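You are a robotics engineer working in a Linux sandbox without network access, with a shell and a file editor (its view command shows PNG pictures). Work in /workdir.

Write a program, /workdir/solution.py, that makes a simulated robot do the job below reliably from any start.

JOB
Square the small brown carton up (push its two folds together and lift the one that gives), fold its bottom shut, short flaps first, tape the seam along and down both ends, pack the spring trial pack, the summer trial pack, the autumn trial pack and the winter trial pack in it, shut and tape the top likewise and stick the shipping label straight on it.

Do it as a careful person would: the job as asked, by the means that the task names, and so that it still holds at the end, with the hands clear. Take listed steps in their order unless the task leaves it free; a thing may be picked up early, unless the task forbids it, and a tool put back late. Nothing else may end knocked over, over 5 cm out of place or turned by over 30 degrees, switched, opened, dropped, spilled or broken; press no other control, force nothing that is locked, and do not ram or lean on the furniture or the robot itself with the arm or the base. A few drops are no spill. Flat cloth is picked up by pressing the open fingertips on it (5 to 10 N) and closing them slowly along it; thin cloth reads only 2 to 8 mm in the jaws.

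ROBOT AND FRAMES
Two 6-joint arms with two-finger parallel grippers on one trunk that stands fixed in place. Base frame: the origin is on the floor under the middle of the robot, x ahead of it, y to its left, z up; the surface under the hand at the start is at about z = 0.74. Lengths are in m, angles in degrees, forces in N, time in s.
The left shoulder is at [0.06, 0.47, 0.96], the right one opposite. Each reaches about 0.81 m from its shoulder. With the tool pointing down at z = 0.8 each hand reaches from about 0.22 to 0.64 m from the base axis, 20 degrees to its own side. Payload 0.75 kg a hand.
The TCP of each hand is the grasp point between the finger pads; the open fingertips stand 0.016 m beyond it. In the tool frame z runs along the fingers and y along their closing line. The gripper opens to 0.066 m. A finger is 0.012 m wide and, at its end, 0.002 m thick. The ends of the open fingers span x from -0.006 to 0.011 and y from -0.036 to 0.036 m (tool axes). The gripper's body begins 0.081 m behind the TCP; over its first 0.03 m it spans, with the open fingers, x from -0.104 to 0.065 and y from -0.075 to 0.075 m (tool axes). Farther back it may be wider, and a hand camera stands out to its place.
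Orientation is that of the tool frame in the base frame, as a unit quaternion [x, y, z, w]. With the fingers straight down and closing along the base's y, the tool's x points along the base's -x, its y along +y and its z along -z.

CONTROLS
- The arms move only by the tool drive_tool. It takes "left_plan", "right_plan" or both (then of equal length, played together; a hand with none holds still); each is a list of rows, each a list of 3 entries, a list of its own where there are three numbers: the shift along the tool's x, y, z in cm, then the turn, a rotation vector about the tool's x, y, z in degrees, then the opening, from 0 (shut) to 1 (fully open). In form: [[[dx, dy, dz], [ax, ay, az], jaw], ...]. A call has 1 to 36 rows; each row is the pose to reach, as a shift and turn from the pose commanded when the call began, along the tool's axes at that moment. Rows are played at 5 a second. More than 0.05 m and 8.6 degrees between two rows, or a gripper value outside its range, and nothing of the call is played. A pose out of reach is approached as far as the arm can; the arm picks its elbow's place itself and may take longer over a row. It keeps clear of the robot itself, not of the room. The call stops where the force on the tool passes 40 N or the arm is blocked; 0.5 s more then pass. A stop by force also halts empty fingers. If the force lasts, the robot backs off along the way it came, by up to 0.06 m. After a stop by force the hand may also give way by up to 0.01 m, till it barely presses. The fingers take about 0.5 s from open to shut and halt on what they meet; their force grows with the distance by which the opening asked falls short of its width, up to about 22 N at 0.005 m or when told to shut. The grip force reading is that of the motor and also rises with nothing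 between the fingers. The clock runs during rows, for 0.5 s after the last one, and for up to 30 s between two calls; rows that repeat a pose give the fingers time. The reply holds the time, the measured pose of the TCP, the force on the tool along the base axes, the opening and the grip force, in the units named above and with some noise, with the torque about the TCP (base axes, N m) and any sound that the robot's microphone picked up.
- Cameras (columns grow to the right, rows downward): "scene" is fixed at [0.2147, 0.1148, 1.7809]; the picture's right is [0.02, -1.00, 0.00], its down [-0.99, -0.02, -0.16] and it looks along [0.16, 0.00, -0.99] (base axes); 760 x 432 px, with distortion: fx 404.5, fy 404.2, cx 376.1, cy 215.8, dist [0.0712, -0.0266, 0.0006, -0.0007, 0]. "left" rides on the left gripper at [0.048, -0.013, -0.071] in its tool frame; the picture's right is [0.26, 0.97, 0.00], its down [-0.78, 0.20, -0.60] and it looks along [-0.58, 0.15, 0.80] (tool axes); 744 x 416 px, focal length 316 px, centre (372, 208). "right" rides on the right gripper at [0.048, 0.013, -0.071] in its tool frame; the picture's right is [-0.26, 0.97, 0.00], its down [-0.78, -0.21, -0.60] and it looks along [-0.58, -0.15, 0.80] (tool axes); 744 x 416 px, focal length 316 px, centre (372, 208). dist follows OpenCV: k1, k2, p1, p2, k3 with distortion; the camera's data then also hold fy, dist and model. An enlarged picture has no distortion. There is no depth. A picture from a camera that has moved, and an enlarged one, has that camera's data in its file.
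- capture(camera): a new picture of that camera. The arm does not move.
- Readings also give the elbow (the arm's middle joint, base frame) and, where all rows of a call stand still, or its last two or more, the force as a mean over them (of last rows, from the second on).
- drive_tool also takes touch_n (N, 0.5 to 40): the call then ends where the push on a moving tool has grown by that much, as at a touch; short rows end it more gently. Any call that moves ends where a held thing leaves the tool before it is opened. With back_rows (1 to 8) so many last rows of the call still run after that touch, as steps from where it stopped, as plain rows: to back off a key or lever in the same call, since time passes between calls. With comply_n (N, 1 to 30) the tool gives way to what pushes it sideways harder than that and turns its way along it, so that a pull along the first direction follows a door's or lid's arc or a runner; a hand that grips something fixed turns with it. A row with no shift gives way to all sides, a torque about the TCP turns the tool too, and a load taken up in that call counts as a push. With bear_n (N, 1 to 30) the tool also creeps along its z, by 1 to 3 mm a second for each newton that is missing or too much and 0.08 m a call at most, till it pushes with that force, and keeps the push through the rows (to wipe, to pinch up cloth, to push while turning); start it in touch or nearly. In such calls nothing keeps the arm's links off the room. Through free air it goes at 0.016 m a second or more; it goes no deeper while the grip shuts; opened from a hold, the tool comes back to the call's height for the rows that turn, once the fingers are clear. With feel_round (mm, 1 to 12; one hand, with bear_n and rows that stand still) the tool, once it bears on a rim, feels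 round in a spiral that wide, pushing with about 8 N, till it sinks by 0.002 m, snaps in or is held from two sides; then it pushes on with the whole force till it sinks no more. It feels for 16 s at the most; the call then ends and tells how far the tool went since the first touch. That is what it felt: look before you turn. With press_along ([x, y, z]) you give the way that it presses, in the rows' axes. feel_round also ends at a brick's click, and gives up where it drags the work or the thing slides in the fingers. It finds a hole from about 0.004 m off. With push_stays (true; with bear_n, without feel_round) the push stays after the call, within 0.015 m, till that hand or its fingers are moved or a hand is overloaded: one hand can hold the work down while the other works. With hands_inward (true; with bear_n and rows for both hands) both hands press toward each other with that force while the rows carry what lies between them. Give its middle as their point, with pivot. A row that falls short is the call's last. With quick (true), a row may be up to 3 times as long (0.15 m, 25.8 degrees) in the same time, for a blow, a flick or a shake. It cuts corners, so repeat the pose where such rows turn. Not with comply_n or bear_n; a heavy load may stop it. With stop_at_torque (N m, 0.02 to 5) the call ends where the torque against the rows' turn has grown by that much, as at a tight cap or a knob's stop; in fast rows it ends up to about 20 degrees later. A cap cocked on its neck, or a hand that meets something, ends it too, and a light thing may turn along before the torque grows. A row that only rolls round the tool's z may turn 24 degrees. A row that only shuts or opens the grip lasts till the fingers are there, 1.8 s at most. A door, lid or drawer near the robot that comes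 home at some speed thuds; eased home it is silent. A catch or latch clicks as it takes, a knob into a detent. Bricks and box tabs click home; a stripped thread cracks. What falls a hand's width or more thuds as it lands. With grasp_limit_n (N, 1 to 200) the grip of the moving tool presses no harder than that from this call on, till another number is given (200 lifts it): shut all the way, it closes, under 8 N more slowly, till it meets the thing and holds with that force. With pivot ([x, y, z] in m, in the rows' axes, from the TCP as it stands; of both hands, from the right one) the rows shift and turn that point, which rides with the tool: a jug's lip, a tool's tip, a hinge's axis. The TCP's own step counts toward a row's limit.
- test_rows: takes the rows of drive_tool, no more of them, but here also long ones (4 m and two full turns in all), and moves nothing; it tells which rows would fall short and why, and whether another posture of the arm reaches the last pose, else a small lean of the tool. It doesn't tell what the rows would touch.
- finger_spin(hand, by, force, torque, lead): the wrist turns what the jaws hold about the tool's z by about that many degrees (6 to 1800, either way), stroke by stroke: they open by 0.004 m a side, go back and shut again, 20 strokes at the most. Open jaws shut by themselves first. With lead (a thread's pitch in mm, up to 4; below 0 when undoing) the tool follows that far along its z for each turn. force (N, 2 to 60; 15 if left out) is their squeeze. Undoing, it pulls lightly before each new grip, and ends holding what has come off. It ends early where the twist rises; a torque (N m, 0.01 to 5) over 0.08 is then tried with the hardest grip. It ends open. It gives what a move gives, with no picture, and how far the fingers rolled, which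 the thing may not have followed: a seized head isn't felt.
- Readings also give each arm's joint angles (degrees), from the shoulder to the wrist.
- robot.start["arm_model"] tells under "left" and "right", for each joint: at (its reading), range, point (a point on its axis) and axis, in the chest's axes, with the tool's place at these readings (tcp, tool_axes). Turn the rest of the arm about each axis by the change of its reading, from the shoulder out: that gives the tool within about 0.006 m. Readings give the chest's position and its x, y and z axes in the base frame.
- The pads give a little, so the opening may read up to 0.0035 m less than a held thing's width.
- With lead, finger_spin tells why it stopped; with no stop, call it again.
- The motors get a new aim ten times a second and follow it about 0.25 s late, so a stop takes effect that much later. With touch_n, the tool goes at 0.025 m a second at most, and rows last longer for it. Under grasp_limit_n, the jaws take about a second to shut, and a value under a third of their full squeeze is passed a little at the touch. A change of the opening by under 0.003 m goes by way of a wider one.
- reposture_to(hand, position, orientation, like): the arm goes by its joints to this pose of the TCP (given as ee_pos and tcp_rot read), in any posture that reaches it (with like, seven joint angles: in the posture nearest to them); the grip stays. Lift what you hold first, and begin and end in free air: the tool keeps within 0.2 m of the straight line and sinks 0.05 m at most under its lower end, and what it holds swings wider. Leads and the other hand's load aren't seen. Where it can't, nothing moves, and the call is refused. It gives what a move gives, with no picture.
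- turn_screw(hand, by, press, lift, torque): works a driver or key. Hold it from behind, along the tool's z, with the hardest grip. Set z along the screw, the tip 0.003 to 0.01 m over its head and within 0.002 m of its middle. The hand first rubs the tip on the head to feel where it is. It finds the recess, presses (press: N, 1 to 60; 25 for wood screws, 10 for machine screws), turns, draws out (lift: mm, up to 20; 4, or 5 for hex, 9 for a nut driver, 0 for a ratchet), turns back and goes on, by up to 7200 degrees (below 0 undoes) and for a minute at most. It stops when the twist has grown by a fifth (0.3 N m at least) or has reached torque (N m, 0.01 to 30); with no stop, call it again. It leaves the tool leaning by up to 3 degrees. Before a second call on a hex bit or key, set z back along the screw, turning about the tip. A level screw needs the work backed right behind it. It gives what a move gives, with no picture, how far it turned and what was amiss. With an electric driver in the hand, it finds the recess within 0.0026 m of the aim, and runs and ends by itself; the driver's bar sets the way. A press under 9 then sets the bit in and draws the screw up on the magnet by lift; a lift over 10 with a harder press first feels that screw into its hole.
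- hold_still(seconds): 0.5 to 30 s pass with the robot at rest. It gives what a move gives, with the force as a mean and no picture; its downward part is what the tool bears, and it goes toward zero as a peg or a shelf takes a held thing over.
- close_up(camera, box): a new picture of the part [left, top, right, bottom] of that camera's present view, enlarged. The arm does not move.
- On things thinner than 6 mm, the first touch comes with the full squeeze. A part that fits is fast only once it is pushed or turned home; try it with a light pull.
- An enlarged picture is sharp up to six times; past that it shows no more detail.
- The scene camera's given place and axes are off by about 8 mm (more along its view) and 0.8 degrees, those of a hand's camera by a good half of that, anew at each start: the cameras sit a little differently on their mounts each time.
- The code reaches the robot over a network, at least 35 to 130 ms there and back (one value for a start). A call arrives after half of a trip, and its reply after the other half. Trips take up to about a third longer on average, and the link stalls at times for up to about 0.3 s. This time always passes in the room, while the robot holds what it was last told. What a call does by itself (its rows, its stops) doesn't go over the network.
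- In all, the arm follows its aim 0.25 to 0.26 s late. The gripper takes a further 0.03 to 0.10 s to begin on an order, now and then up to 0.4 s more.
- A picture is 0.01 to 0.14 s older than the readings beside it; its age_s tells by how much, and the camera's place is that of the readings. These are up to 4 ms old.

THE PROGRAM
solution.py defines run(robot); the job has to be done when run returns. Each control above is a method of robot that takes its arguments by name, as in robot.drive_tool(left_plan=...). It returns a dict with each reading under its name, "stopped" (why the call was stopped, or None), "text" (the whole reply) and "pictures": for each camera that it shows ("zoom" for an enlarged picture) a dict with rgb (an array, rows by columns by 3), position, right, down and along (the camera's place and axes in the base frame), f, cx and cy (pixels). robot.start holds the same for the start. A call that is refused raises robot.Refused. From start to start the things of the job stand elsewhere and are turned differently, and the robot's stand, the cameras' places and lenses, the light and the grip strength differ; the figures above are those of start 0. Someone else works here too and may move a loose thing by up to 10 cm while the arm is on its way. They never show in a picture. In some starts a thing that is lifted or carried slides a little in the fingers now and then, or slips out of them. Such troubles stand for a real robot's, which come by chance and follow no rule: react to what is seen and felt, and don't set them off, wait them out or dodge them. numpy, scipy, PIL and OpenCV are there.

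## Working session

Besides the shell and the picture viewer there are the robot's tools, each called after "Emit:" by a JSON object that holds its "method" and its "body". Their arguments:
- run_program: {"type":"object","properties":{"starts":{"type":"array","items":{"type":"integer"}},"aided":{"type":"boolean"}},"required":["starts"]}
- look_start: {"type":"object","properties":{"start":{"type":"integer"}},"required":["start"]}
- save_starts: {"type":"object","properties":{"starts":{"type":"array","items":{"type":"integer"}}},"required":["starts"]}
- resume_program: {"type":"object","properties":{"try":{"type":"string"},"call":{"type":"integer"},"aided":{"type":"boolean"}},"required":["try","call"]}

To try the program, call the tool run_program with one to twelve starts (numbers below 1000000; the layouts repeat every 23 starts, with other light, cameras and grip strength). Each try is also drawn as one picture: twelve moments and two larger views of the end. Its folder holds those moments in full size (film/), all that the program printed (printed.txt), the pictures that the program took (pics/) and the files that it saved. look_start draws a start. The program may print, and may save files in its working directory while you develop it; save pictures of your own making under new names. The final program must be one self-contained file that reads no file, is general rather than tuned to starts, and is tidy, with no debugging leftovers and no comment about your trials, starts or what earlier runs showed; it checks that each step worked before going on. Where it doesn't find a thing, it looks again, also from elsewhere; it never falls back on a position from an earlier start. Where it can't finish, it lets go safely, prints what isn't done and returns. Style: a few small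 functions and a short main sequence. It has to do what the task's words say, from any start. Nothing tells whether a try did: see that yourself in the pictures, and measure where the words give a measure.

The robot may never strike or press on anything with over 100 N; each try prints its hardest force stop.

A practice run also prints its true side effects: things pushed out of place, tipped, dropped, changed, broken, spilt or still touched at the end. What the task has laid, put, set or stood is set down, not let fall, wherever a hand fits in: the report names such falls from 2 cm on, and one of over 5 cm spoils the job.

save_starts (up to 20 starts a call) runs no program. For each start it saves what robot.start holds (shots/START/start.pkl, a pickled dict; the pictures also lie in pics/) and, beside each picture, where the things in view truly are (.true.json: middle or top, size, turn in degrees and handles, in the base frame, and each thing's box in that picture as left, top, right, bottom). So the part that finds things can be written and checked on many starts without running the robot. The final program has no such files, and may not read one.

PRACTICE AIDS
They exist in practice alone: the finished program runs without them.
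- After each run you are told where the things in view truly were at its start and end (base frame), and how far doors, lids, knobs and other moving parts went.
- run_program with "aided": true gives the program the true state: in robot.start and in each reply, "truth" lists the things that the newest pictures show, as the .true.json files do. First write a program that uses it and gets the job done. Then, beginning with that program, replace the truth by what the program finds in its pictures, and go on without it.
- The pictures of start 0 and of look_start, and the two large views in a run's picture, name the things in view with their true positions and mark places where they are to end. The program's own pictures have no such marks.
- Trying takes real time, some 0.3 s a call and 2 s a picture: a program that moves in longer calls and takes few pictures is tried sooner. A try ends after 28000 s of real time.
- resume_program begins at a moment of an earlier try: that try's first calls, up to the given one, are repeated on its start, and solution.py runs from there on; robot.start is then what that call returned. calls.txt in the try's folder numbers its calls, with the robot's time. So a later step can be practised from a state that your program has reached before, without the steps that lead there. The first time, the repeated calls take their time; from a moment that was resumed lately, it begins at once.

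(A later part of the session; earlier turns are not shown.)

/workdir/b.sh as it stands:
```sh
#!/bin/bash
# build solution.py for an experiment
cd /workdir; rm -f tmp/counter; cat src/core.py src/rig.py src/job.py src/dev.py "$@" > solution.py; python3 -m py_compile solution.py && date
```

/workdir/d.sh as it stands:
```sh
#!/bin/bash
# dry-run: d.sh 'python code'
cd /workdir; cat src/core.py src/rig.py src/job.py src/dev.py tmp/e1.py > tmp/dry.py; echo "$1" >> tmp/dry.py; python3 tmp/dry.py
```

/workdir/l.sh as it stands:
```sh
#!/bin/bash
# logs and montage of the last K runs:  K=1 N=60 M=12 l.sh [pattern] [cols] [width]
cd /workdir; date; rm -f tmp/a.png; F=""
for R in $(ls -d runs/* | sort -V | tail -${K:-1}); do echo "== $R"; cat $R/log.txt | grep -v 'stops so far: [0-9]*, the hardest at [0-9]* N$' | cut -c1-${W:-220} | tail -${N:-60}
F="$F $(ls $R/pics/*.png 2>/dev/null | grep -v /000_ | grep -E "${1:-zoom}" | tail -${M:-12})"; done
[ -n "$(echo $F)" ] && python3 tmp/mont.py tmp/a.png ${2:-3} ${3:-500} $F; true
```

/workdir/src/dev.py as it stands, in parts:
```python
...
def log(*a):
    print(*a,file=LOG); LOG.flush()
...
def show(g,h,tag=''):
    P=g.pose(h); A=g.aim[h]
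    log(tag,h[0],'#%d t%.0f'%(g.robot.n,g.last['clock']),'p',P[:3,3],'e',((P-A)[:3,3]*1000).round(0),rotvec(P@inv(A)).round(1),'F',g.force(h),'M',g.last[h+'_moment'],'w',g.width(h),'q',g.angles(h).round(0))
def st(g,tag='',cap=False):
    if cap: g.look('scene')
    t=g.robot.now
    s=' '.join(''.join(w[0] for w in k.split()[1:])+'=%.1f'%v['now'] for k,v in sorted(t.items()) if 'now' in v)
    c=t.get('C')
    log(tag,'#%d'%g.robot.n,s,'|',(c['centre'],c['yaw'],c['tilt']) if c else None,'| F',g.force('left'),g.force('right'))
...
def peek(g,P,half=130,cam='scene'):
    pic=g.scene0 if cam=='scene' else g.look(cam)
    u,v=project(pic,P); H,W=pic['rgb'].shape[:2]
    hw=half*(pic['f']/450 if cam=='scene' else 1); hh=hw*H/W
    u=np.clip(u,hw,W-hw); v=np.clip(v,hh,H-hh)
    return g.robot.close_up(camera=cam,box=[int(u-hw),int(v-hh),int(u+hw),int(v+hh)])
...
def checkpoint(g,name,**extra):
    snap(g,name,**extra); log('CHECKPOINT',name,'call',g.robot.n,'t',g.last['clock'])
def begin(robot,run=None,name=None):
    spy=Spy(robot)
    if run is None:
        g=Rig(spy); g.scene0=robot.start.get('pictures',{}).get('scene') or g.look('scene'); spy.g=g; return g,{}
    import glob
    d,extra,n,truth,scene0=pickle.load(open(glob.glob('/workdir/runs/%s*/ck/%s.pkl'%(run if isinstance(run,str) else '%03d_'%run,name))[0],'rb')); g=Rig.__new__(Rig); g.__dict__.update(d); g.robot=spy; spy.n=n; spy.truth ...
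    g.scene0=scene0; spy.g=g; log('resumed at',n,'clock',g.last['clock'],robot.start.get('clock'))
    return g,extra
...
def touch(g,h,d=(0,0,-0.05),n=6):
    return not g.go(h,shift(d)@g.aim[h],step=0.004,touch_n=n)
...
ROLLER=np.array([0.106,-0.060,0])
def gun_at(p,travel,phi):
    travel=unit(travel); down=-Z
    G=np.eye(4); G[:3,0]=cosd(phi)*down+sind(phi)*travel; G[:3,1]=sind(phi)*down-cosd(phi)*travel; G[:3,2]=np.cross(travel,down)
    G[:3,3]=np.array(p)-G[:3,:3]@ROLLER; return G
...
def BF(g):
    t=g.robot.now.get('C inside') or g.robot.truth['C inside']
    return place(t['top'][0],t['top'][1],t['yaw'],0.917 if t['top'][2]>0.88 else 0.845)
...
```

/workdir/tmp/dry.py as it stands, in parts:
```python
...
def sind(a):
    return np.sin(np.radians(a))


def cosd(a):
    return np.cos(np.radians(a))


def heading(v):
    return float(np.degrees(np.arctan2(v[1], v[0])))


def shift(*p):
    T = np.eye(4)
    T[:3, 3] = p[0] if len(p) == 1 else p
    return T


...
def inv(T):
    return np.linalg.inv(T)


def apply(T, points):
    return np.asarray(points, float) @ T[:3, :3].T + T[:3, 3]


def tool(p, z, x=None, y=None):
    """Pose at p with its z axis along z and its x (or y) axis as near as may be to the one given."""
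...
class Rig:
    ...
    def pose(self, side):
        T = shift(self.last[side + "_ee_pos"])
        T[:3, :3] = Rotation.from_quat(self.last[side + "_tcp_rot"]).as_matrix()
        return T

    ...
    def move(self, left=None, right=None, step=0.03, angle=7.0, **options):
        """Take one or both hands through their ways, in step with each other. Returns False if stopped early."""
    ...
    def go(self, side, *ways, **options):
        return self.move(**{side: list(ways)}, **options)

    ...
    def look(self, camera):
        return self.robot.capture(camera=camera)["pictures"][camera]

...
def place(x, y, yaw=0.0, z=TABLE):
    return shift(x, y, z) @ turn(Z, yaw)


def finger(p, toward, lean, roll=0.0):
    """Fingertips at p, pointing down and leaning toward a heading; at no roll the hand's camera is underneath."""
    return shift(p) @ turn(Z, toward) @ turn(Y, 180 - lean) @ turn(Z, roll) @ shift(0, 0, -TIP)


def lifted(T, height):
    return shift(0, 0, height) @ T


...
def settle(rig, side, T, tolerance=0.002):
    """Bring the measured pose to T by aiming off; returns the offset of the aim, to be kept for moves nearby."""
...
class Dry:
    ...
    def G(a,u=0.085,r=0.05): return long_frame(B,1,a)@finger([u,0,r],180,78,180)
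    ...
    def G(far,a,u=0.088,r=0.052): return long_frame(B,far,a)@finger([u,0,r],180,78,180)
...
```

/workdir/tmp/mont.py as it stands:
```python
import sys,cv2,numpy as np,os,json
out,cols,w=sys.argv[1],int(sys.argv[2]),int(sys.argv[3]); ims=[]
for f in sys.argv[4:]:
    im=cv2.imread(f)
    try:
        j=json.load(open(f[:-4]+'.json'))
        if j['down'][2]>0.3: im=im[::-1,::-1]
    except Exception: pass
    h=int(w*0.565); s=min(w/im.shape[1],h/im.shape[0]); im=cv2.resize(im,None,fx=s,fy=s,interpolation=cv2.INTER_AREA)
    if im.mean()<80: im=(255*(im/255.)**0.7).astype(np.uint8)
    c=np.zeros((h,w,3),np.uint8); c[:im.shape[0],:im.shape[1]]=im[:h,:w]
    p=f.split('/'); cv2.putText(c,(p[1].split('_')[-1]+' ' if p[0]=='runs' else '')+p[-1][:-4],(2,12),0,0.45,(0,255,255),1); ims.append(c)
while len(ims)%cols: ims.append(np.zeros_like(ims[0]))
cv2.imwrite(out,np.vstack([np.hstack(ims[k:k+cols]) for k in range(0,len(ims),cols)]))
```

Emit:
{"method": "resume_program", "body": {"try": "033_start11", "call": 100, "aided": true}}

```text
start 11: the program ran to its end; ended at 182 s after 9 calls; force stops 0; side effects: trial carton back bottom is still touched; trial carton front bottom is still touched; picture: runs/034_start11/film.png
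truly, at the start (base frame, m): small brown carton middle [0.387, -0.12, 0.742], turned -88.0 degrees; spring trial pack middle [0.31, 0.357, 0.76], turned -109.0 degrees; small brown carton inside top [0.343, -0.122, 0.818], turned -88.0 degrees; summer trial pack middle [0.29, 0.193, 0.76], turned 73.0 degrees; autumn trial pack middle [0.442, 0.344, 0.76], turned 149.0 degrees; winter trial pack middle [0.438, 0.142, 0.76], turned 128.0 degrees; shipping label middle [0.575, 0.172, 0.815], turned -97.0 degrees; small brown carton left wall middle [0.386, -0.085, 0.748], turned to 2.0 degrees (shut 90.0, open 0.0); small brown carton left bottom flap middle [0.301, -0.088, 0.748], turned to 0.0 degrees (shut 90.0, open 0.0); small brown carton front bottom flap middle [0.298, -0.123, 0.742], turned to 0.0 degrees (shut 90.0, open 0.0); small brown carton left top flap middle [0.471, -0.083, 0.748], turned to 0.0 degrees (shut 90.0, open 0.0); small brown carton front top flap middle [0.476, -0.118, 0.742], turned to 0.0 degrees (shut 90.0, open 0.0); small brown carton back wall middle [0.392, -0.27, 0.751], turned to 178.0 degrees (shut 90.0, open 0.0); small brown carton back bottom flap middle [0.303, -0.273, 0.751], turned to 0.0 degrees (shut 90.0, open 0.0); small brown carton back top flap middle [0.48, -0.267, 0.751], turned to 0.0 degrees (shut 90.0, open 0.0); label feeder middle [0.601, 0.168, 0.777], turned -97.0 degrees
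truly, at the end (base frame, m): small brown carton middle [0.256, -0.024, 0.866], turned -85.0 degrees; spring trial pack middle [0.31, 0.357, 0.76], turned -109.0 degrees; small brown carton inside top [0.332, -0.017, 0.911], turned -85.0 degrees; summer trial pack middle [0.571, 0.409, 0.76], turned 91.0 degrees; autumn trial pack middle [0.442, 0.344, 0.76], turned 149.0 degrees; winter trial pack middle [0.495, 0.117, 0.76], turned 107.0 degrees; shipping label middle [0.575, 0.172, 0.815], turned -97.0 degrees; small brown carton back bottom flap middle [0.371, -0.012, 0.922], turned to 82.0 degrees (shut 90.0, open 0.0); small brown carton left bottom flap middle [0.327, 0.057, 0.913], turned to 89.6 degrees (shut 90.0, open 0.0); small brown carton front bottom flap middle [0.294, -0.02, 0.918], turned to 88.5 degrees (shut 90.0, open 0.0); small brown carton back wall middle [0.409, -0.009, 0.866], turned to 89.3 degrees (shut 90.0, open 0.0); small brown carton right bottom flap middle [0.338, -0.09, 0.913], turned to 89.6 degrees (shut 90.0, open 0.0); small brown carton right wall middle [0.342, -0.128, 0.866], turned to 90.7 degrees (shut 90.0, open 0.0); small brown carton back top flap middle [0.408, -0.009, 0.778], turned to 1.0 degrees (shut 90.0, open 0.0); small brown carton left top flap middle [0.323, 0.095, 0.781], turned to 0.3 degrees (shut 90.0, open 0.0); small brown carton front top flap middle [0.257, -0.024, 0.778], turned to 2.0 degrees (shut 90.0, open 0.0)
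truly, parts that move: small brown carton left wall turns from 90 (shut) to 0 (open) degrees: 2 at the start, 2 to 90.8 on the way, 90.7 at the end; small brown carton left bottom flap turns from 90 (shut) to 0 (open) degrees: 0 at the start, 0 to 95.1 on the way, 89.6 at the end; small brown carton front bottom flap turns from 90 (shut) to 0 (open) degrees: 0 at the start, -2.8 to 88.5 on the way, 88.5 at the end; small brown carton left top flap turns from 90 (shut) to 0 (open) degrees: 0 at the start, 0 to 0.3 on the way, 0.3 at the end; small brown carton front top flap turns from 90 (shut) to 0 (open) degrees: 0 at the start, 0 to 2 on the way, 2 at the end; small brown carton back wall turns from 90 (shut) to 0 (open) degrees: 178 at the start, 89.2 to 178 on the way, 89.3 at the end; small brown carton back bottom flap turns from 90 (shut) to 0 (open) degrees: 0 at the start, 0 to 87.2 on the way, 82 at the end; small brown carton back top flap turns from 90 (shut) to 0 (open) degrees: 0 at the start, -0.1 to 2.9 on the way, 1 at the end
```

```bash
cd /workdir; M=4 ./l.sh zoom 2 760
```

```text
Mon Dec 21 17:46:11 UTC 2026
== runs/034_start11
resumed at 100 clock 170.8 171.0
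{'name': 'red tape gun', 'centre': [0.418, -0.505, 0.769], 'size': [0.307, 0.125, 0.058], 'yaw': 16.0, 'tilt': 0, 'foot_top_z': [0.74, 0.798], 'handles': [[0.332, -0.547, 0.769]]}
margin 32.555523091674075 [ -3.8033  37.4445  71.5054  -6.954   89.9873 -33.5545]
margin 27.800054131886014 [ -16.7634   42.1999   72.4675   11.7725   70.8114 -134.8893]
margin -106.98589204819234 [   5.6287   33.0858   88.1032   -9.8768   59.132  -281.9859]
```

View /workdir/tmp/a.png

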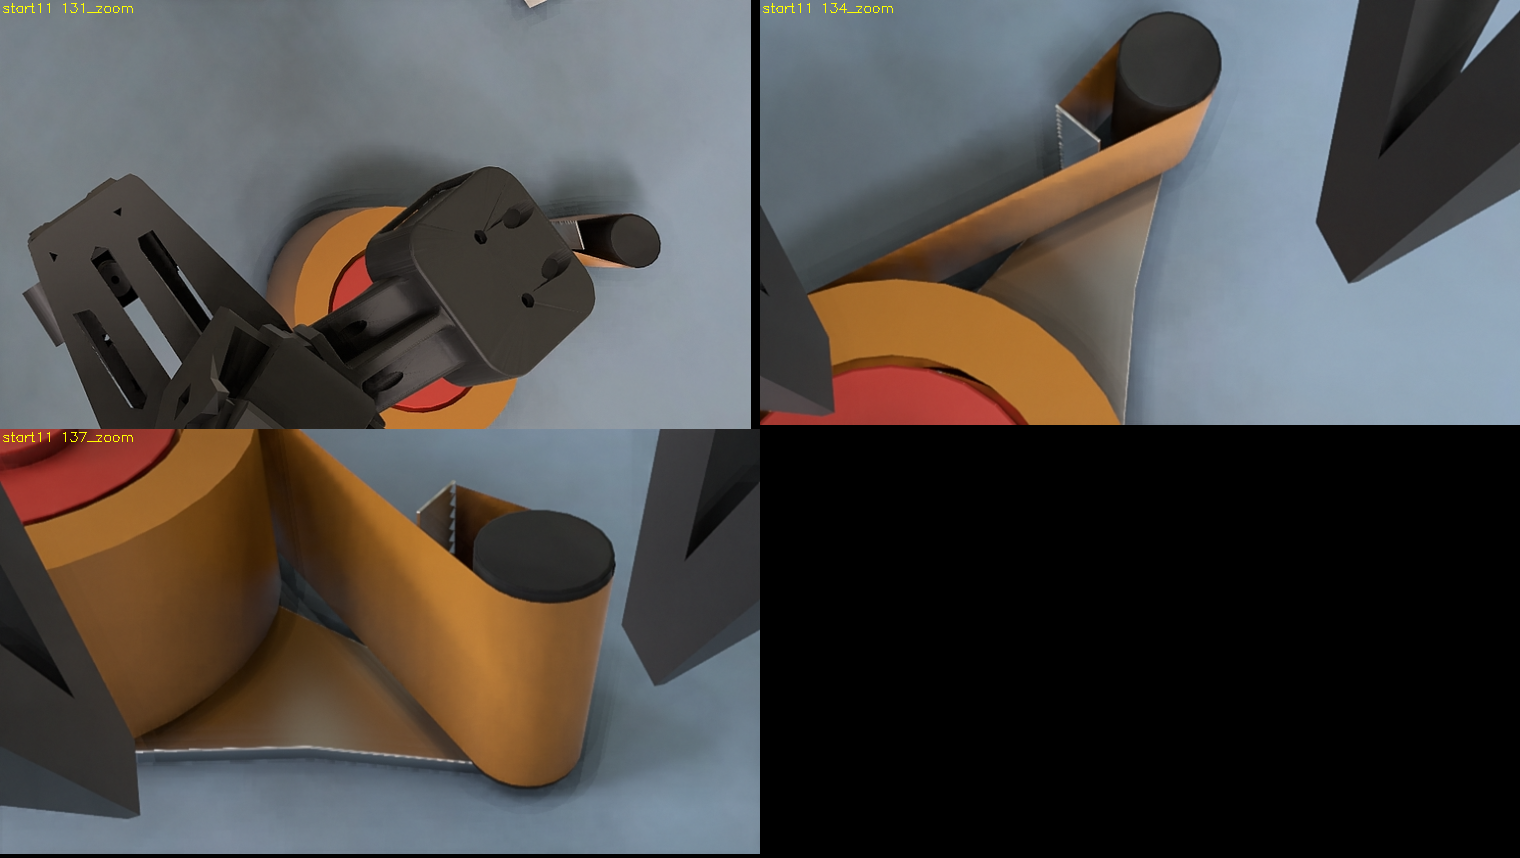

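```bash
cd /workdir; cat >> src/dev.py <<'E'
def GF(g):
    t=g.robot.truth['red tape gun']; return place(t['centre'][0],t['centre'][1],t['yaw'],0.769)@shift(0.035,-0.002,0)
def hold(beta): return tool([-0.078,-0.024,0],[sind(beta),0,-cosd(beta)],x=X)
def gunlog(g):
    t=g.robot.now.get('red tape gun'); return t and (t['centre'],t['yaw'],t['tilt'],t['handles'])
E
cat > tmp/e1.py <<'E'
def take_gun(g,G,see):
    T=G@hold(42)
    g.go('right',(lifted(T,0.14),1.0),lifted(T,0.05)); settle(g,'right',lifted(T,0.05))
    g.go('right',lifted(g.aim['right'],-0.05),step=0.012); g.go('right',0.0); see('gripped')
    g.go('right',lifted(T,0.06),step=0.01); g.go('right',lifted(T,0.25),step=0.02); see('lifted')
def tape(g,B,see):
    H=hold(45); tr=-B[:3,0]
    def P(u,z,phi): return gun_at(apply(B,[u,0,z]),tr,phi)@H
    g.go('right',P(0.25,-0.02,10),step=0.02,angle=6); see('hanging')
    checkpoint(g,'hanging',B=B)
    settle(g,'right',P(0.16,-0.05,10)); see('settled')
    D=g.aim['right']@inv(P(0.16,-0.05,10))
    touch(g,'right',0.06*tr,4); see('wall')
    u=(inv(B)@inv(D)@g.aim['right']@inv(H)@shift(ROLLER))[0,3]; log('u',u)
    g.go('right',D@P(u,-0.01,10),step=0.005); see('up')
    g.go('right',D@P(u-0.005,0.004,10),D@P(u-0.02,0.006,10),D@P(u-0.04,0.004,10),step=0.005); see('corner')
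    g.go('right',D@P(0.04,0.004,10),step=0.006); see('top')
    checkpoint(g,'laid',B=B,D=D)
    g.go('right',D@P(0.04,0.05,10),step=0.006); see('raised')
def run(robot):
    g,x=begin(robot,'033','both')
    def see(tag):
        peek(g,apply(g.pose('right')@inv(hold(45)),ROLLER),130); st(g,tag); show(g,'right','    '); log('    ',gunlog(g),[k for k in g.robot.now if 'tape' in k])
    g.look('scene'); G=GF(g); B=BF(g)
    take_gun(g,G,see); tape(g,B,see)
E
./d.sh "checkpoint=lambda *a,**k:0; g=dry(); touch=lambda g,h,d,n:g.go(h,shift(d*0.6)@g.aim[h]); take_gun(g,place(0.452,-0.497,16,0.769),print); tape(g,place(0.332,-0.017,-85,0.917),print)" && ./b.sh tmp/e1.py
```

```text
  dry t6  r m30 f17 e99 [-29.  10. 148. 108.  30.  32.]
  dry t8  r m30 f5 e99 [-29.  23. 147. 126.  36.  12.]
  dry t8  r m31 f0 e99 [-29.  23. 147. 126.  36.  12.]
gripped
  dry t10  r m30 f5 e99 [-29.   7. 148. 104.  29.  37.]
  dry t12  r m31 f11 e99 [-29. -23. 131.  40.  47. 114.]
lifted
  dry t19  r m44 f4 e99 [ 32. -32. 129. -19.  40.  41.]
hanging
  dry t20  r m50 f11 e99 [ 50. -21. 126. -38.  41.  70.]
  dry t20  r m53 f2 e99 [ 51. -20. 125. -39.  42.  72.]
settled
  dry t21  r m55 f3 e99 [ 56. -15. 121. -42.  45.  79.]
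wall
u 0.12400000000000005
  dry t23  r m58 f1 e99 [ 56. -16. 115. -38.  51.  72.]
up
  dry t26  r m64 f1 e99 [ 61. -10. 106. -39.  56.  74.]
corner
  dry t28  r m67 f1 e99 [ 65.  -4.  99. -40.  59.  78.]
top
  dry t30  r m61 f1 e90 [ 65.  -4.  90. -37.  65.  72.]
raised
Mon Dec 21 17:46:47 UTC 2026
```

Emit:
{"method": "resume_program", "body": {"try": "033_start11", "call": 100, "aided": true}}

```text
start 11: the program ran to its end; ended at 209 s after 27 calls; force stops 0; side effects: trial carton back bottom is still touched; trial carton front bottom is still touched; tc gun is still touched; picture: runs/035_start11/film.png
truly, at the start (base frame, m): small brown carton middle [0.387, -0.12, 0.742], turned -88.0 degrees; spring trial pack middle [0.31, 0.357, 0.76], turned -109.0 degrees; small brown carton inside top [0.343, -0.122, 0.818], turned -88.0 degrees; summer trial pack middle [0.29, 0.193, 0.76], turned 73.0 degrees; autumn trial pack middle [0.442, 0.344, 0.76], turned 149.0 degrees; winter trial pack middle [0.438, 0.142, 0.76], turned 128.0 degrees; shipping label middle [0.575, 0.172, 0.815], turned -97.0 degrees; small brown carton left wall middle [0.386, -0.085, 0.748], turned to 2.0 degrees (shut 90.0, open 0.0); small brown carton left bottom flap middle [0.301, -0.088, 0.748], turned to 0.0 degrees (shut 90.0, open 0.0); small brown carton front bottom flap middle [0.298, -0.123, 0.742], turned to 0.0 degrees (shut 90.0, open 0.0); small brown carton left top flap middle [0.471, -0.083, 0.748], turned to 0.0 degrees (shut 90.0, open 0.0); small brown carton front top flap middle [0.476, -0.118, 0.742], turned to 0.0 degrees (shut 90.0, open 0.0); small brown carton back wall middle [0.392, -0.27, 0.751], turned to 178.0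 degrees (shut 90.0, open 0.0); small brown carton back bottom flap middle [0.303, -0.273, 0.751], turned to 0.0 degrees (shut 90.0, open 0.0); small brown carton back top flap middle [0.48, -0.267, 0.751], turned to 0.0 degrees (shut 90.0, open 0.0); label feeder middle [0.601, 0.168, 0.777], turned -97.0 degrees
truly, at the end (base frame, m): small brown carton middle [0.256, -0.023, 0.866], turned -86.0 degrees; spring trial pack middle [0.31, 0.357, 0.76], turned -109.0 degrees; small brown carton inside top [0.333, -0.017, 0.911], turned -86.0 degrees; summer trial pack middle [0.571, 0.409, 0.76], turned 91.0 degrees; autumn trial pack middle [0.442, 0.344, 0.76], turned 149.0 degrees; winter trial pack middle [0.495, 0.117, 0.76], turned 107.0 degrees; shipping label middle [0.575, 0.172, 0.815], turned -97.0 degrees; small brown carton back bottom flap middle [0.371, -0.01, 0.918], turned to 88.4 degrees (shut 90.0, open 0.0); small brown carton left bottom flap middle [0.328, 0.059, 0.913], turned to 89.8 degrees (shut 90.0, open 0.0); red tape gun middle [0.352, -0.139, 1.1], turned 89.0 degrees; small brown carton front bottom flap middle [0.295, -0.02, 0.917], turned to 90.1 degrees (shut 90.0, open 0.0); small brown carton back wall middle [0.409, -0.007, 0.866], turned to 88.7 degrees (shut 90.0, open 0.0); small brown carton left wall middle [0.324, 0.097, 0.866], turned to 91.3 degrees (shut 90.0, open 0.0); small brown carton right bottom flap middle [0.338, -0.088, 0.913], turned to 89.8 degrees (shut 90.0, open 0.0); small brown carton right wall middle [0.342, -0.126, 0.866], turned to 91.3 degrees (shut 90.0, open 0.0); small brown carton front top flap middle [0.257, -0.022, 0.778], turned to 1.1 degrees (shut 90.0, open 0.0)
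truly, parts that move: small brown carton left wall turns from 90 (shut) to 0 (open) degrees: 2 at the start, 2 to 91.3 on the way, 91.3 at the end; small brown carton left bottom flap turns from 90 (shut) to 0 (open) degrees: 0 at the start, 0 to 89.8 on the way, 89.8 at the end; small brown carton front bottom flap turns from 90 (shut) to 0 (open) degrees: 0 at the start, 0 to 90.1 on the way, 90.1 at the end; small brown carton left top flap turns from 90 (shut) to 0 (open) degrees: 0 at the start, 0 to 0 on the way, 0 at the end; small brown carton front top flap turns from 90 (shut) to 0 (open) degrees: 0 at the start, 0 to 2 on the way, 1.1 at the end; small brown carton back wall turns from 90 (shut) to 0 (open) degrees: 178 at the start, 88.7 to 178 on the way, 88.7 at the end; small brown carton back bottom flap turns from 90 (shut) to 0 (open) degrees: 0 at the start, 0 to 88.4 on the way, 88.4 at the end; small brown carton back top flap turns from 90 (shut) to 0 (open) degrees: 0 at the start, 0 to 0 on the way, 0 at the end
```

```bash
cd /workdir; M=12 ./l.sh zoom 3 520
```

```text
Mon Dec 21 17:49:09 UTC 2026
== runs/035_start11
resumed at 100 clock 170.8 171.0
gripped #109 bbf=82.4 bw=89.3 fbf=88.6 ftf=1.8 lbf=89.6 lw=90.7 rbf=89.6 rw=90.7 | ([0.256, -0.024, 0.866], -85.0, 90) | F [ 2.1 -2.5 13.4] [-3.8  1.5  2.3]
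     r #109 t183 p [ 0.3845 -0.5418  0.77  ] e [ 3. 13. -3.] [ 1.6 -0.8  0.5] F [-3.8  1.5  2.3] M [-0.02, -0.28, -0.11] w 0.0216 q [-29.  23. 147. 126.  35.  11.]
     ([0.426, -0.505, 0.769], 16.0, 0, [[0.34, -0.547, 0.769]]) ['red tape gun']
lifted #112 bbf=83.0 bw=89.3 fbf=88.9 ftf=1.8 lbf=89.6 lw=90.7 rbf=89.6 rw=90.7 | ([0.256, -0.024, 0.866], -85.0, 90) | F [ 1.2 -0.6 14.2] [ 0.4 -1.9 -5.9]
     r #112 t188 p [ 0.38   -0.5347  1.0041] e [ -4.   7. -15.] [2.1 0.7 0.8] F [ 0.4 -1.9 -5.9] M [-0.17, 0.12, -0.06] w 0.0217 q [-29. -22. 133.  43.  47. 111.]
     ([0.411, -0.498, 0.991], 19.0, 6, [[0.328, -0.544, 1.0]]) ['red tape gun']
hanging #114 bbf=83.3 bw=89.3 fbf=89.0 ftf=1.8 lbf=89.6 lw=90.7 rbf=89.6 rw=90.7 | ([0.256, -0.024, 0.866], -85.0, 90) | F [ 0.7 -0.8 12.5] [-2.4 -0.9 -5.7]
     r #114 t194 p [ 0.3544 -0.3311  1.0655] e [-6.  2. -6.] [0.9 0.3 0.4] F [-2.4 -0.9 -5.7] M [0.06, -0.08, 0.05] w 0.0217 q [ 32. -33. 130. -18.  39.  41.]
     ([0.364, -0.345, 1.02], 97.0, 90, [[0.365, -0.343, 1.115]]) ['red tape gun']
CHECKPOINT hanging call 114 t 193.8
settled #117 bbf=83.4 bw=89.3 fbf=89.0 ftf=1.8 lbf=89.6 lw=90.7 rbf=89.6 rw=90.7 | ([0.256, -0.024, 0.866], -85.0, 90) | F [-0.5 -0.9 12.6] [-1.2 -2.6 -5.5]
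     r #117 t196 p [ 0.3532 -0.245   1.0421] e [-6.  1. -6.] [0.6 0.2 0. ] F [-1.2 -2.6 -5.5] M [0.14, 0.05, -0.03] w 0.0217 q [ 51. -20. 125. -39.  42.  72.]
     ([0.366, -0.261, 1.0], 87.0, 91, [[0.364, -0.257, 1.095]]) ['red tape gun']
wall #119 bbf=83.5 bw=89.3 fbf=89.1 ftf=1.8 lbf=89.6 lw=90.7 rbf=89.6 rw=90.7 | ([0.256, -0.024, 0.866], -85.0, 90) | F [-0.3 -0.4 13.3] [-0.9 -4.2 -5.7]
     r #119 t200 p [ 0.3497 -0.1896  1.0431] e [-4. -3. -5.] [-0.4 -0.1  0.2] F [-0.9 -4.2 -5.7] M [-0.09, 0.07, 0.1] w 0.0217 q [ 59. -11. 117. -44.  47.  80.]
     ([0.364, -0.207, 1.002], 80.0, 92, [[0.361, -0.201, 1.097]]) ['red tape gun']
u 0.10000496432078802
up #121 bbf=83.7 bw=89.3 fbf=89.1 ftf=1.8 lbf=89.6 lw=90.7 rbf=89.6 rw=90.7 | ([0.256, -0.024, 0.866], -85.0, 90) | F [ 0.1 -0.2 13.7] [ 1.  -1.4 -7.6]
     r #121 t202 p [ 0.3504 -0.1854  1.0737] e [ -3.   0. -14.] [-1.9  0.2  0.5] F [ 1.  -1.4 -7.6] M [-0.2, -0.05, 0.08] w 0.0217 q [ 59. -11. 111. -40.  53.  74.]
     ([0.364, -0.204, 1.033], 84.0, 91, [[0.362, -0.196, 1.128]]) ['red tape gun']
corner #123 bbf=84.0 bw=89.3 fbf=89.2 ftf=1.8 lbf=89.6 lw=90.7 rbf=89.7 rw=90.7 | ([0.256, -0.024, 0.866], -85.0, 90) | F [ 0.1 -0.4 13.2] [  0.8 -10.5   2.4]
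     r #123 t205 p [ 0.3561 -0.1589  1.1052] e [  6. -13.   4.] [-3.1 -2.1  0.9] F [  0.8 -10.5   2.4] M [-0.83, -0.05, 0.09] w 0.0227 q [ 62.  -7. 102. -41.  58.  72.]
     ([0.37, -0.181, 1.066], -19.0, 91, [[0.367, -0.163, 1.16]]) ['red tape gun']
top #125 bbf=84.3 bw=89.2 fbf=89.3 ftf=1.1 lbf=89.6 lw=90.8 rbf=89.7 rw=90.8 | ([0.257, -0.023, 0.866], -85.0, 90) | F [ 0.3 -0.4 12.2] [ -0.4 -12.8   4.7]
     r #125 t207 p [ 0.361  -0.1443  1.1065] e [ 13. -18.   6.] [-4.1 -2.7  0.7] F [ -0.4 -12.8   4.7] M [-1.43, 0.01, -0.08] w 0.0235 q [ 62.  -4.  98. -42.  60.  72.]
     ([0.375, -0.169, 1.069], -85.0, 90, [[0.372, -0.144, 1.161]]) ['red tape gun']
CHECKPOINT laid call 125 t 206.6
raised #127 bbf=88.4 bw=88.7 fbf=90.1 ftf=1.1 lbf=89.8 lw=91.3 rbf=89.8 rw=91.3 | ([0.256, -0.023, 0.866], -86.0, 90) | F [-0.1 -0.1 13.9] [-1.8 -4.  -7.1]
     r #127 t209 p [ 0.3393 -0.1228  1.1432] e [-9.  3. -4.] [ 0.2 -0.3  0.4] F [-1.8 -4.  -7.1] M [0.11, -0.05, 0.1] w 0.0216 q [ 66.  -3.  90. -38.  66.  72.]
     ([0.352, -0.139, 1.1], 89.0, 91, [[0.35, -0.136, 1.195]]) ['red tape gun']
```

View /workdir/tmp/a.png

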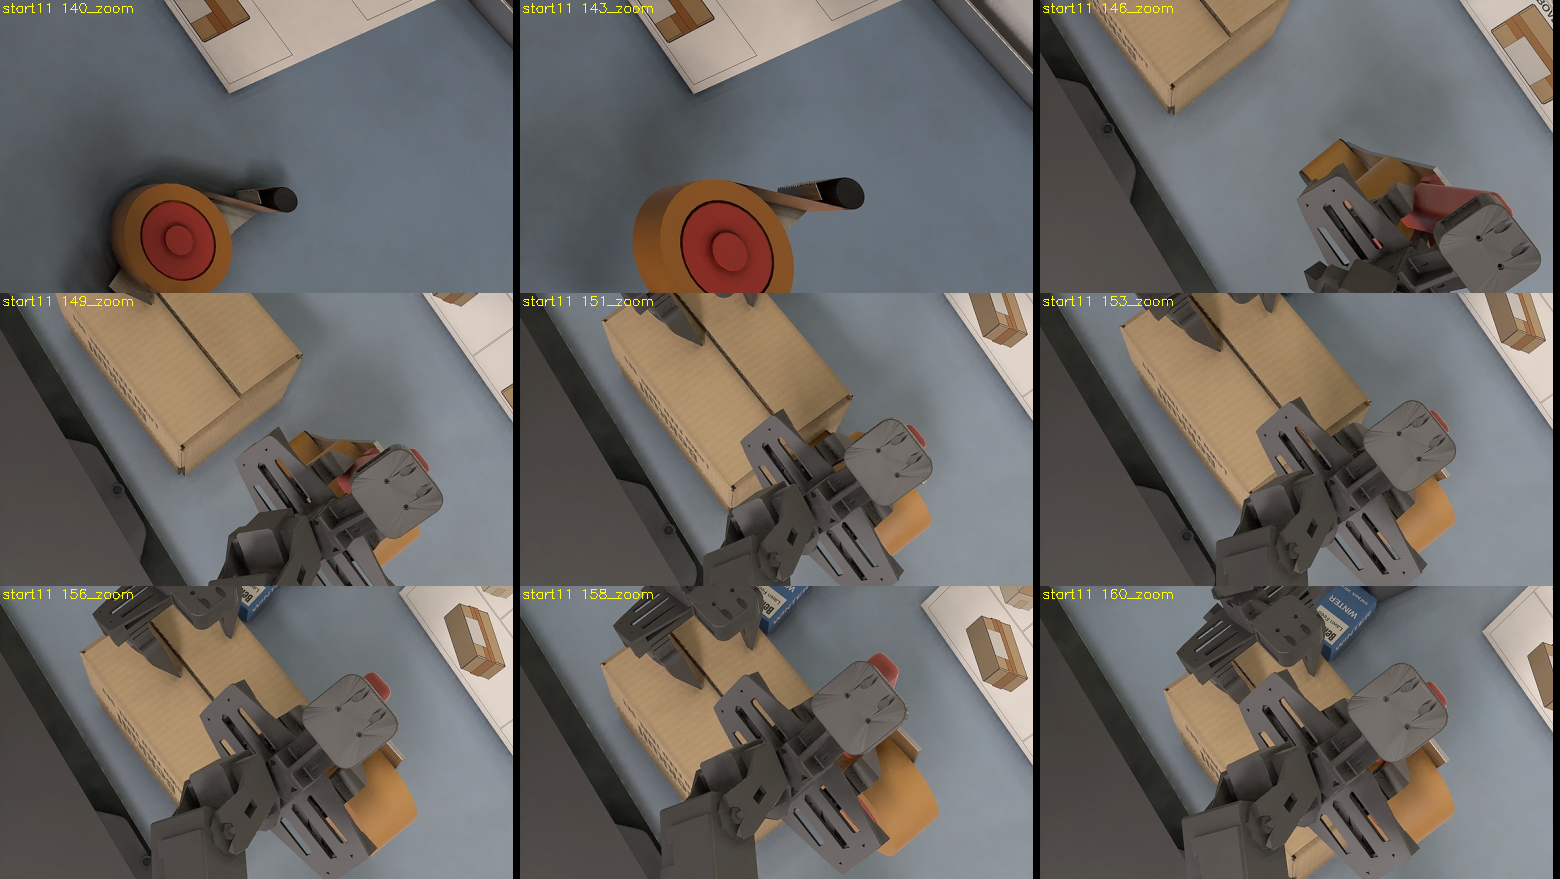

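```bash
cd /workdir; cat > tmp/e1.py <<'E'
def tape(g,B,see):
    H=hold(45); tr=-B[:3,0]
    def P(u,z,phi): return gun_at(apply(B,[u,0,z]),tr,phi)@H
    settle(g,'right',P(0.16,-0.05,10)); see('settled')
    D=shift(-0.012,0,0)@g.aim['right']@inv(P(0.16,-0.05,10))
    g.go('right',D@P(0.13,-0.05,10)); touch(g,'right',0.06*tr,5); see('wall')
    u=(inv(B)@inv(D)@g.aim['right']@inv(H)@shift(ROLLER))[0,3]; log('u',u)
    g.go('right',D@P(u,0.0,10),step=0.005); see('up')
    g.go('right',D@P(u-0.004,0.02,10),step=0.005); see('up2')
    g.go('right',D@P(u-0.015,0.02,10),D@P(u-0.03,0.012,10),step=0.005); see('corner')
    g.go('right',D@P(0.02,0.008,10),step=0.006); see('top')
    checkpoint(g,'laid',B=B,D=D)
    g.go('right',D@P(0.02,0.06,10),step=0.006); see('raised')
    g.go('right',D@P(0.10,0.08,10),step=0.006); see('back')
def run(robot):
    g,x=begin(robot,'035','hanging'); B=x['B']
    def see(tag):
        peek(g,apply(B,[0.09,0,0.03]),190,'left'); st(g,tag,True); show(g,'right','    '); log('    ',gunlog(g),[k for k in g.robot.now if 'tape' in k])
    tape(g,B,see)
    g.look('right')
E
./b.sh tmp/e1.py
```

```text
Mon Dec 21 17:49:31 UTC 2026
```

Emit:
{"method": "resume_program", "body": {"try": "035_start11", "call": 114, "aided": true}}

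```text
start 11: the program ran to its end; ended at 218 s after 37 calls; force stops 0; side effects: tc gun is still touched; trial carton front bottom is still touched; picture: runs/036_start11/film.png
truly, at the start (base frame, m): small brown carton middle [0.387, -0.12, 0.742], turned -88.0 degrees; spring trial pack middle [0.31, 0.357, 0.76], turned -109.0 degrees; small brown carton inside top [0.343, -0.122, 0.818], turned -88.0 degrees; summer trial pack middle [0.29, 0.193, 0.76], turned 73.0 degrees; autumn trial pack middle [0.442, 0.344, 0.76], turned 149.0 degrees; winter trial pack middle [0.438, 0.142, 0.76], turned 128.0 degrees; shipping label middle [0.575, 0.172, 0.815], turned -97.0 degrees; small brown carton left wall middle [0.386, -0.085, 0.748], turned to 2.0 degrees (shut 90.0, open 0.0); small brown carton left bottom flap middle [0.301, -0.088, 0.748], turned to 0.0 degrees (shut 90.0, open 0.0); small brown carton front bottom flap middle [0.298, -0.123, 0.742], turned to 0.0 degrees (shut 90.0, open 0.0); small brown carton left top flap middle [0.471, -0.083, 0.748], turned to 0.0 degrees (shut 90.0, open 0.0); small brown carton front top flap middle [0.476, -0.118, 0.742], turned to 0.0 degrees (shut 90.0, open 0.0); small brown carton back wall middle [0.392, -0.27, 0.751], turned to 178.0 degrees (shut 90.0, open 0.0); small brown carton back bottom flap middle [0.303, -0.273, 0.751], turned to 0.0 degrees (shut 90.0, open 0.0); small brown carton back top flap middle [0.48, -0.267, 0.751], turned to 0.0 degrees (shut 90.0, open 0.0); label feeder middle [0.601, 0.168, 0.777], turned -97.0 degrees
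truly, at the end (base frame, m): small brown carton middle [0.235, 0.033, 0.866], turned -84.0 degrees; spring trial pack middle [0.31, 0.357, 0.76], turned -109.0 degrees; summer trial pack middle [0.571, 0.409, 0.76], turned 91.0 degrees; autumn trial pack middle [0.442, 0.344, 0.76], turned 149.0 degrees; winter trial pack middle [0.495, 0.117, 0.76], turned 107.0 degrees; shipping label middle [0.575, 0.172, 0.815], turned -97.0 degrees; small brown carton back bottom flap middle [0.36, 0.052, 0.944], turned to 45.1 degrees (shut 90.0, open 0.0); red tape gun middle [0.347, -0.196, 1.12], turned 147.0 degrees; small brown carton right bottom flap middle [0.317, -0.03, 0.914], turned to 89.2 degrees (shut 90.0, open 0.0); small brown carton front bottom flap middle [0.271, 0.036, 0.929], turned to 72.3 degrees (shut 90.0, open 0.0); small brown carton back wall middle [0.387, 0.054, 0.866], turned to 87.7 degrees (shut 90.0, open 0.0); small brown carton left bottom flap middle [0.305, 0.117, 0.914], turned to 88.5 degrees (shut 90.0, open 0.0); small brown carton right wall middle [0.323, -0.068, 0.866], turned to 92.3 degrees (shut 90.0, open 0.0); small brown carton back top flap middle [0.387, 0.054, 0.778], turned to 0.5 degrees (shut 90.0, open 0.0); small brown carton right top flap middle [0.322, -0.068, 0.782], turned to -0.0 degrees (shut 90.0, open 0.0); small brown carton front top flap middle [0.236, 0.033, 0.778], turned to 1.1 degrees (shut 90.0, open 0.0)
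truly, parts that move: small brown carton left wall turns from 90 (shut) to 0 (open) degrees: 2 at the start, 2 to 92.3 on the way, 92.3 at the end; small brown carton left bottom flap turns from 90 (shut) to 0 (open) degrees: 0 at the start, 0 to 89.6 on the way, 88.5 at the end; small brown carton front bottom flap turns from 90 (shut) to 0 (open) degrees: 0 at the start, 0 to 89.1 on the way, 72.3 at the end; small brown carton left top flap turns from 90 (shut) to 0 (open) degrees: 0 at the start, 0 to 0 on the way, 0 at the end; small brown carton front top flap turns from 90 (shut) to 0 (open) degrees: 0 at the start, 0 to 2 on the way, 1.1 at the end; small brown carton back wall turns from 90 (shut) to 0 (open) degrees: 178 at the start, 87.7 to 178 on the way, 87.7 at the end; small brown carton back bottom flap turns from 90 (shut) to 0 (open) degrees: 0 at the start, 0 to 83.5 on the way, 45.1 at the end; small brown carton back top flap turns from 90 (shut) to 0 (open) degrees: 0 at the start, 0 to 0.5 on the way, 0.5 at the end
```

```bash
cd /workdir; M=12 ./l.sh 'zoom|right' 3 520
```

```text
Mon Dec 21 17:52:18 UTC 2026
== runs/036_start11
resumed at 114 clock 193.8 194.1
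settled #121 bbf=83.5 bw=89.3 fbf=89.0 ftf=1.8 lbf=89.6 lw=90.7 rbf=89.6 rw=90.7 | ([0.256, -0.024, 0.866], -85.0, 90) | F [ 0.5 -0.2 13.1] [-0.8 -2.4 -5. ]
     r #121 t198 p [ 0.3529 -0.242   1.0436] e [-5.  3. -3.] [ 0.7 -0.5  0.3] F [-0.8 -2.4 -5. ] M [0.15, -0.03, 0.03] w 0.0219 q [ 51. -20. 125. -40.  42.  73.]
     ([0.366, -0.259, 1.002], 86.0, 91, [[0.364, -0.255, 1.097]]) ['red tape gun']
wall #126 bbf=76.2 bw=89.3 fbf=86.6 ftf=1.2 lbf=89.4 lw=90.7 rbf=89.5 rw=90.7 | ([0.257, -0.024, 0.866], -85.0, 90) | F [-2.7  3.2  6. ] [ 1.2  2.2 -2.4]
     r #126 t202 p [ 0.3396 -0.18    1.036 ] e [ -1.  -1. -10.] [-2.6  0.1  0.4] F [ 1.2  2.2 -2.4] M [-0.04, -0.06, 0.02] w 0.0219 q [ 62.  -9. 117. -45.  50.  82.]
     ([0.354, -0.199, 0.996], 80.0, 91, [[0.352, -0.188, 1.09]]) ['red tape gun']
u 0.09400229594557796
up #130 bbf=73.6 bw=89.3 fbf=85.8 ftf=1.2 lbf=89.4 lw=90.7 rbf=89.5 rw=90.7 | ([0.257, -0.024, 0.866], -85.0, 90) | F [-2.3  2.4  5.7] [ 1.5  0.4 -7.1]
     r #130 t205 p [ 0.3394 -0.1788  1.0758] e [ -1.   0. -20.] [-3.8  0.8  0.5] F [ 1.5  0.4 -7.1] M [0.05, -0.08, 0.08] w 0.0216 q [ 62. -10. 109. -40.  57.  74.]
     ([0.353, -0.199, 1.035], 96.0, 90, [[0.352, -0.186, 1.13]]) ['red tape gun']
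up2 #134 bbf=72.3 bw=89.3 fbf=85.4 ftf=1.1 lbf=89.3 lw=90.7 rbf=89.5 rw=90.7 | ([0.257, -0.024, 0.866], -85.0, 90) | F [-1.6  3.5  5.5] [ 0.5 -1.5 -6.1]
     r #134 t207 p [ 0.3413 -0.1763  1.0987] e [  1.  -2. -17.] [-3.8  0.3  0.4] F [ 0.5 -1.5 -6.1] M [-0.09, -0.12, 0.04] w 0.0216 q [ 62. -10. 105. -39.  60.  71.]
     ([0.354, -0.196, 1.058], 89.0, 90, [[0.353, -0.184, 1.153]]) ['red tape gun']
corner #138 bbf=70.6 bw=89.9 fbf=84.9 ftf=1.1 lbf=89.3 lw=90.1 rbf=89.4 rw=90.1 | ([0.257, -0.022, 0.866], -85.0, 90) | F [0.5 2.7 4.7] [-1.8 -8.3  5.6]
     r #138 t209 p [ 0.345  -0.1618  1.1042] e [  7. -13.  -3.] [-4.9 -1.6  1. ] F [-1.8 -8.3  5.6] M [-0.78, 0.14, -0.05] w 0.0221 q [ 63.  -8. 102. -41.  61.  71.]
     ([0.359, -0.183, 1.065], 163.0, 90, [[0.357, -0.166, 1.159]]) ['red tape gun']
top #142 bbf=69.3 bw=89.9 fbf=84.5 ftf=0.8 lbf=89.3 lw=90.1 rbf=89.4 rw=90.1 | ([0.257, -0.022, 0.866], -85.0, 90) | F [-1.   2.8  5. ] [  0.1 -13.6   9.8]
     r #142 t211 p [ 0.3564 -0.1283  1.1069] e [ 22. -23.   4.] [-7.2 -3.5  0.9] F [  0.1 -13.6   9.8] M [-1.62, -0.33, -0.11] w 0.0245 q [ 65.  -1.  94. -44.  64.  72.]
     ([0.37, -0.156, 1.073], -94.0, 87, [[0.368, -0.122, 1.162]]) ['red tape gun']
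CHECKPOINT laid call 142 t 211.4
raised #146 bbf=45.1 btf=0.5 bw=87.7 fbf=72.3 lbf=88.6 lw=92.3 rbf=89.2 rw=92.3 | ([0.235, 0.033, 0.866], -84.0, 90) | F [0.5 0.4 2.4] [-1.5 -5.1 -7.4]
     r #146 t214 p [ 0.3311 -0.1037  1.1397] e [ -3.   1. -15.] [-2.9  0.1  0.5] F [-1.5 -5.1 -7.4] M [-0.02, -0.08, 0.06] w 0.0218 q [ 68.   1.  85. -39.  70.  71.]
     ([0.34, -0.123, 1.099], 143.0, 85, [[0.347, -0.112, 1.193]]) ['red tape gun']
back #150 bbf=45.1 btf=0.5 bw=87.7 fbf=72.3 lbf=88.5 lw=92.3 rbf=89.2 rw=92.3 | ([0.235, 0.033, 0.866], -84.0, 90) | F [0.6 1.  2.2] [ 1.9  4.1 -2.3]
     r #150 t218 p [ 0.3388 -0.1763  1.1617] e [ -2.   8. -14.] [-2.8  0.6  0.3] F [ 1.9  4.1 -2.3] M [0.0, 0.01, -0.08] w 0.0218 q [ 62. -11.  93. -35.  69.  64.]
     ([0.347, -0.196, 1.12], 147.0, 85, [[0.355, -0.184, 1.214]]) ['red tape gun']
```

View /workdir/tmp/a.png

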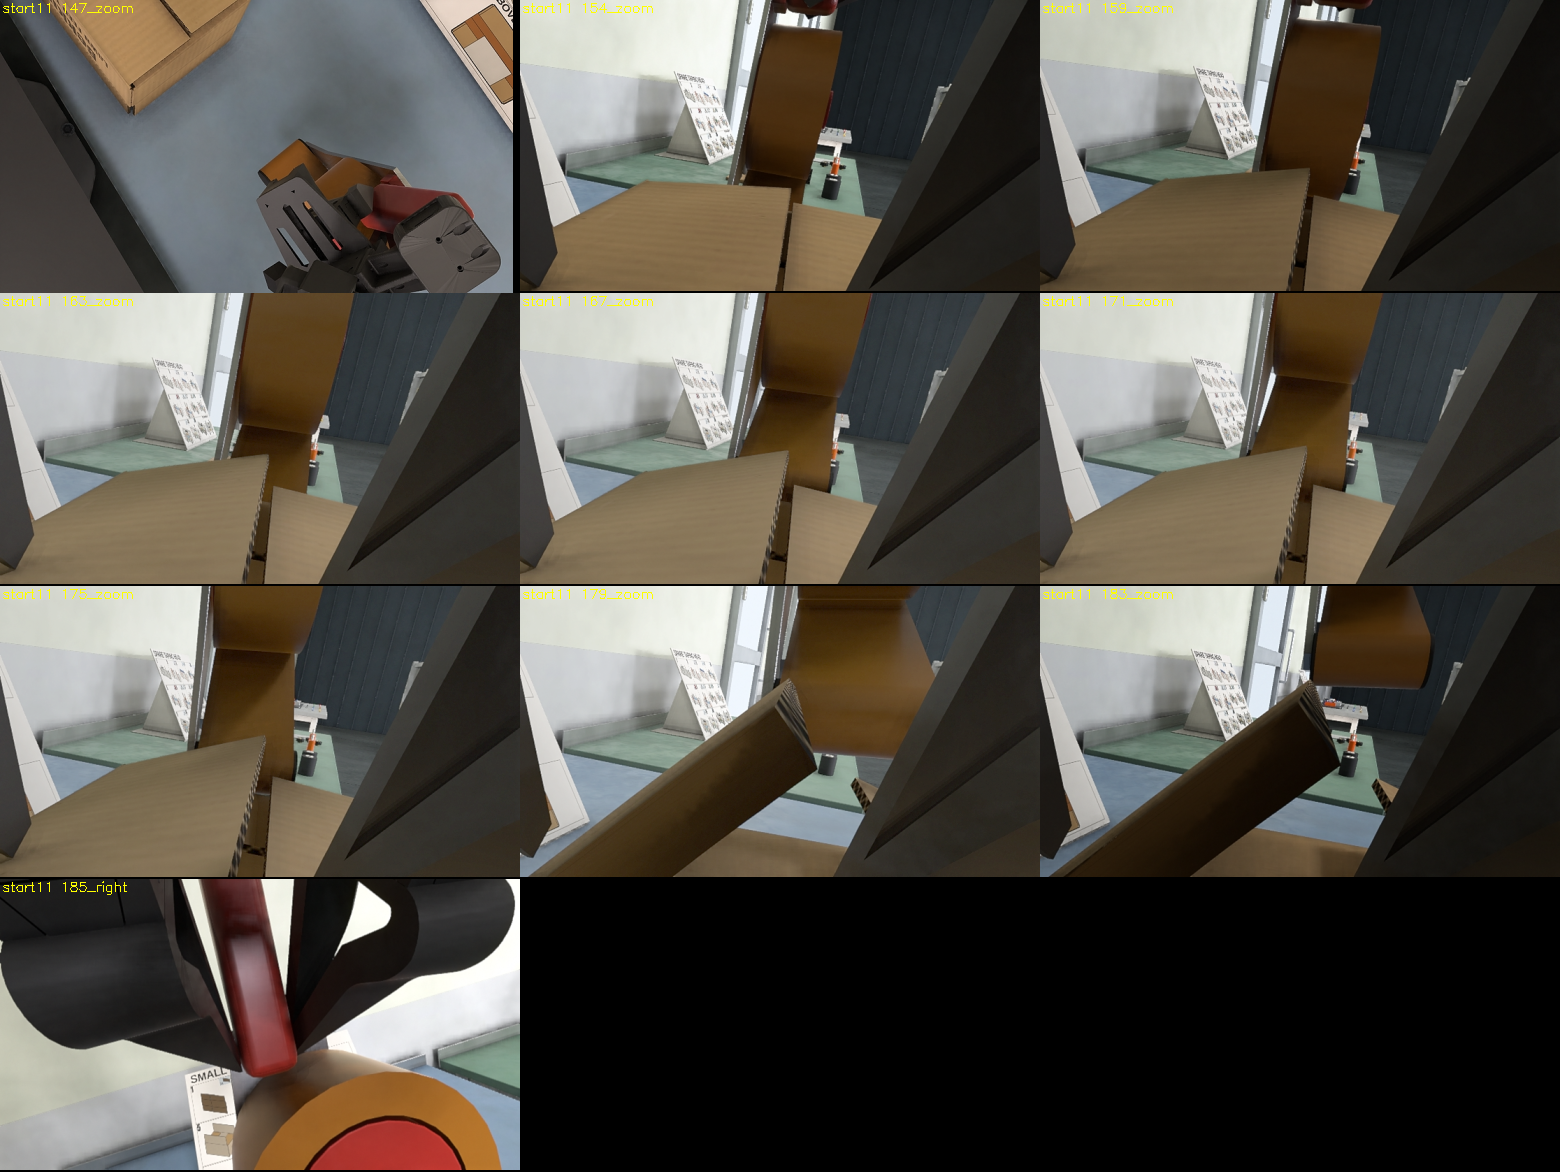

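```bash
cd /workdir; sed -i 's/shift(0.035,-0.002,0)/shift(0.036,0.008,0)/' src/dev.py; cat >> src/dev.py <<'E'
def gun_true(g):
    t=g.robot.truth['red tape gun']; c=np.array(t['centre']); d=np.array(t['handles'][0])-c
    y=(g.pose('right')@inv(hold(45)))[:3,1]
    A=tool(c,d,y=y); R=tool([-0.036,-0.008,0],[-0.0943,-0.0167,0],y=Y)
    return A@inv(R)
def roller(g,B):
    G=inv(B)@gun_true(g); return 'roller',apply(G,ROLLER),'phi %.0f side %.0f'%(heading([-G[2,0],-G[0,0]]),np.degrees(np.arcsin(G[2,2])))
E
cat > tmp/e1.py <<'E'
def run(robot):
    g,x=begin(robot,'035','hanging'); g.look('scene'); B=BF(g)
    def see(tag):
        peek(g,apply(B,[0.07,0,0.02]),150,'left'); st(g,tag,True); show(g,'right','    '); log('    ',*roller(g,B),[k for k in g.robot.now if 'tape' in k])
    H=inv(gun_true(g))@g.pose('right'); log('H',inv(hold(45))@H); tr=-B[:3,0]
    def P(u,z,phi): return gun_at(apply(B,[u,0,z]),tr,phi)@H
    g.move([B@finger([-0.05,0,-0.008],0,35),B@finger([-0.08,0,-0.012],0,38),B@finger([-0.08,0,-0.024],0,38)],None,step=0.008)
    g.go('right',P(0.2,0.07,-5),P(0.095,0.05,-5)); settle(g,'right',P(0.095,0.03,-5)); see('above')
    D=g.aim['right']@inv(P(0.095,0.03,-5))
    checkpoint(g,'above',B=B,D=D,H=H)
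    g.go('right',D@P(0.095,-0.005,-5),None,None,None,step=0.005); see('down')
    g.go('right',D@P(0.06,-0.005,-5),step=0.005); see('rolled')
    g.go('right',D@P(0.06,-0.025,-5),None,None,step=0.005); see('harder')
    g.go('right',D@P(0.02,-0.025,-5),step=0.005); see('rolled')
    checkpoint(g,'laid',B=B,D=D,H=H)
    g.go('right',D@P(0.02,0.06,-5),step=0.006); see('raised')
    g.go('right',D@P(0.10,0.09,-5),step=0.006); see('back')
E
./b.sh tmp/e1.py
```

```text
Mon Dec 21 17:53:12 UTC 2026
```

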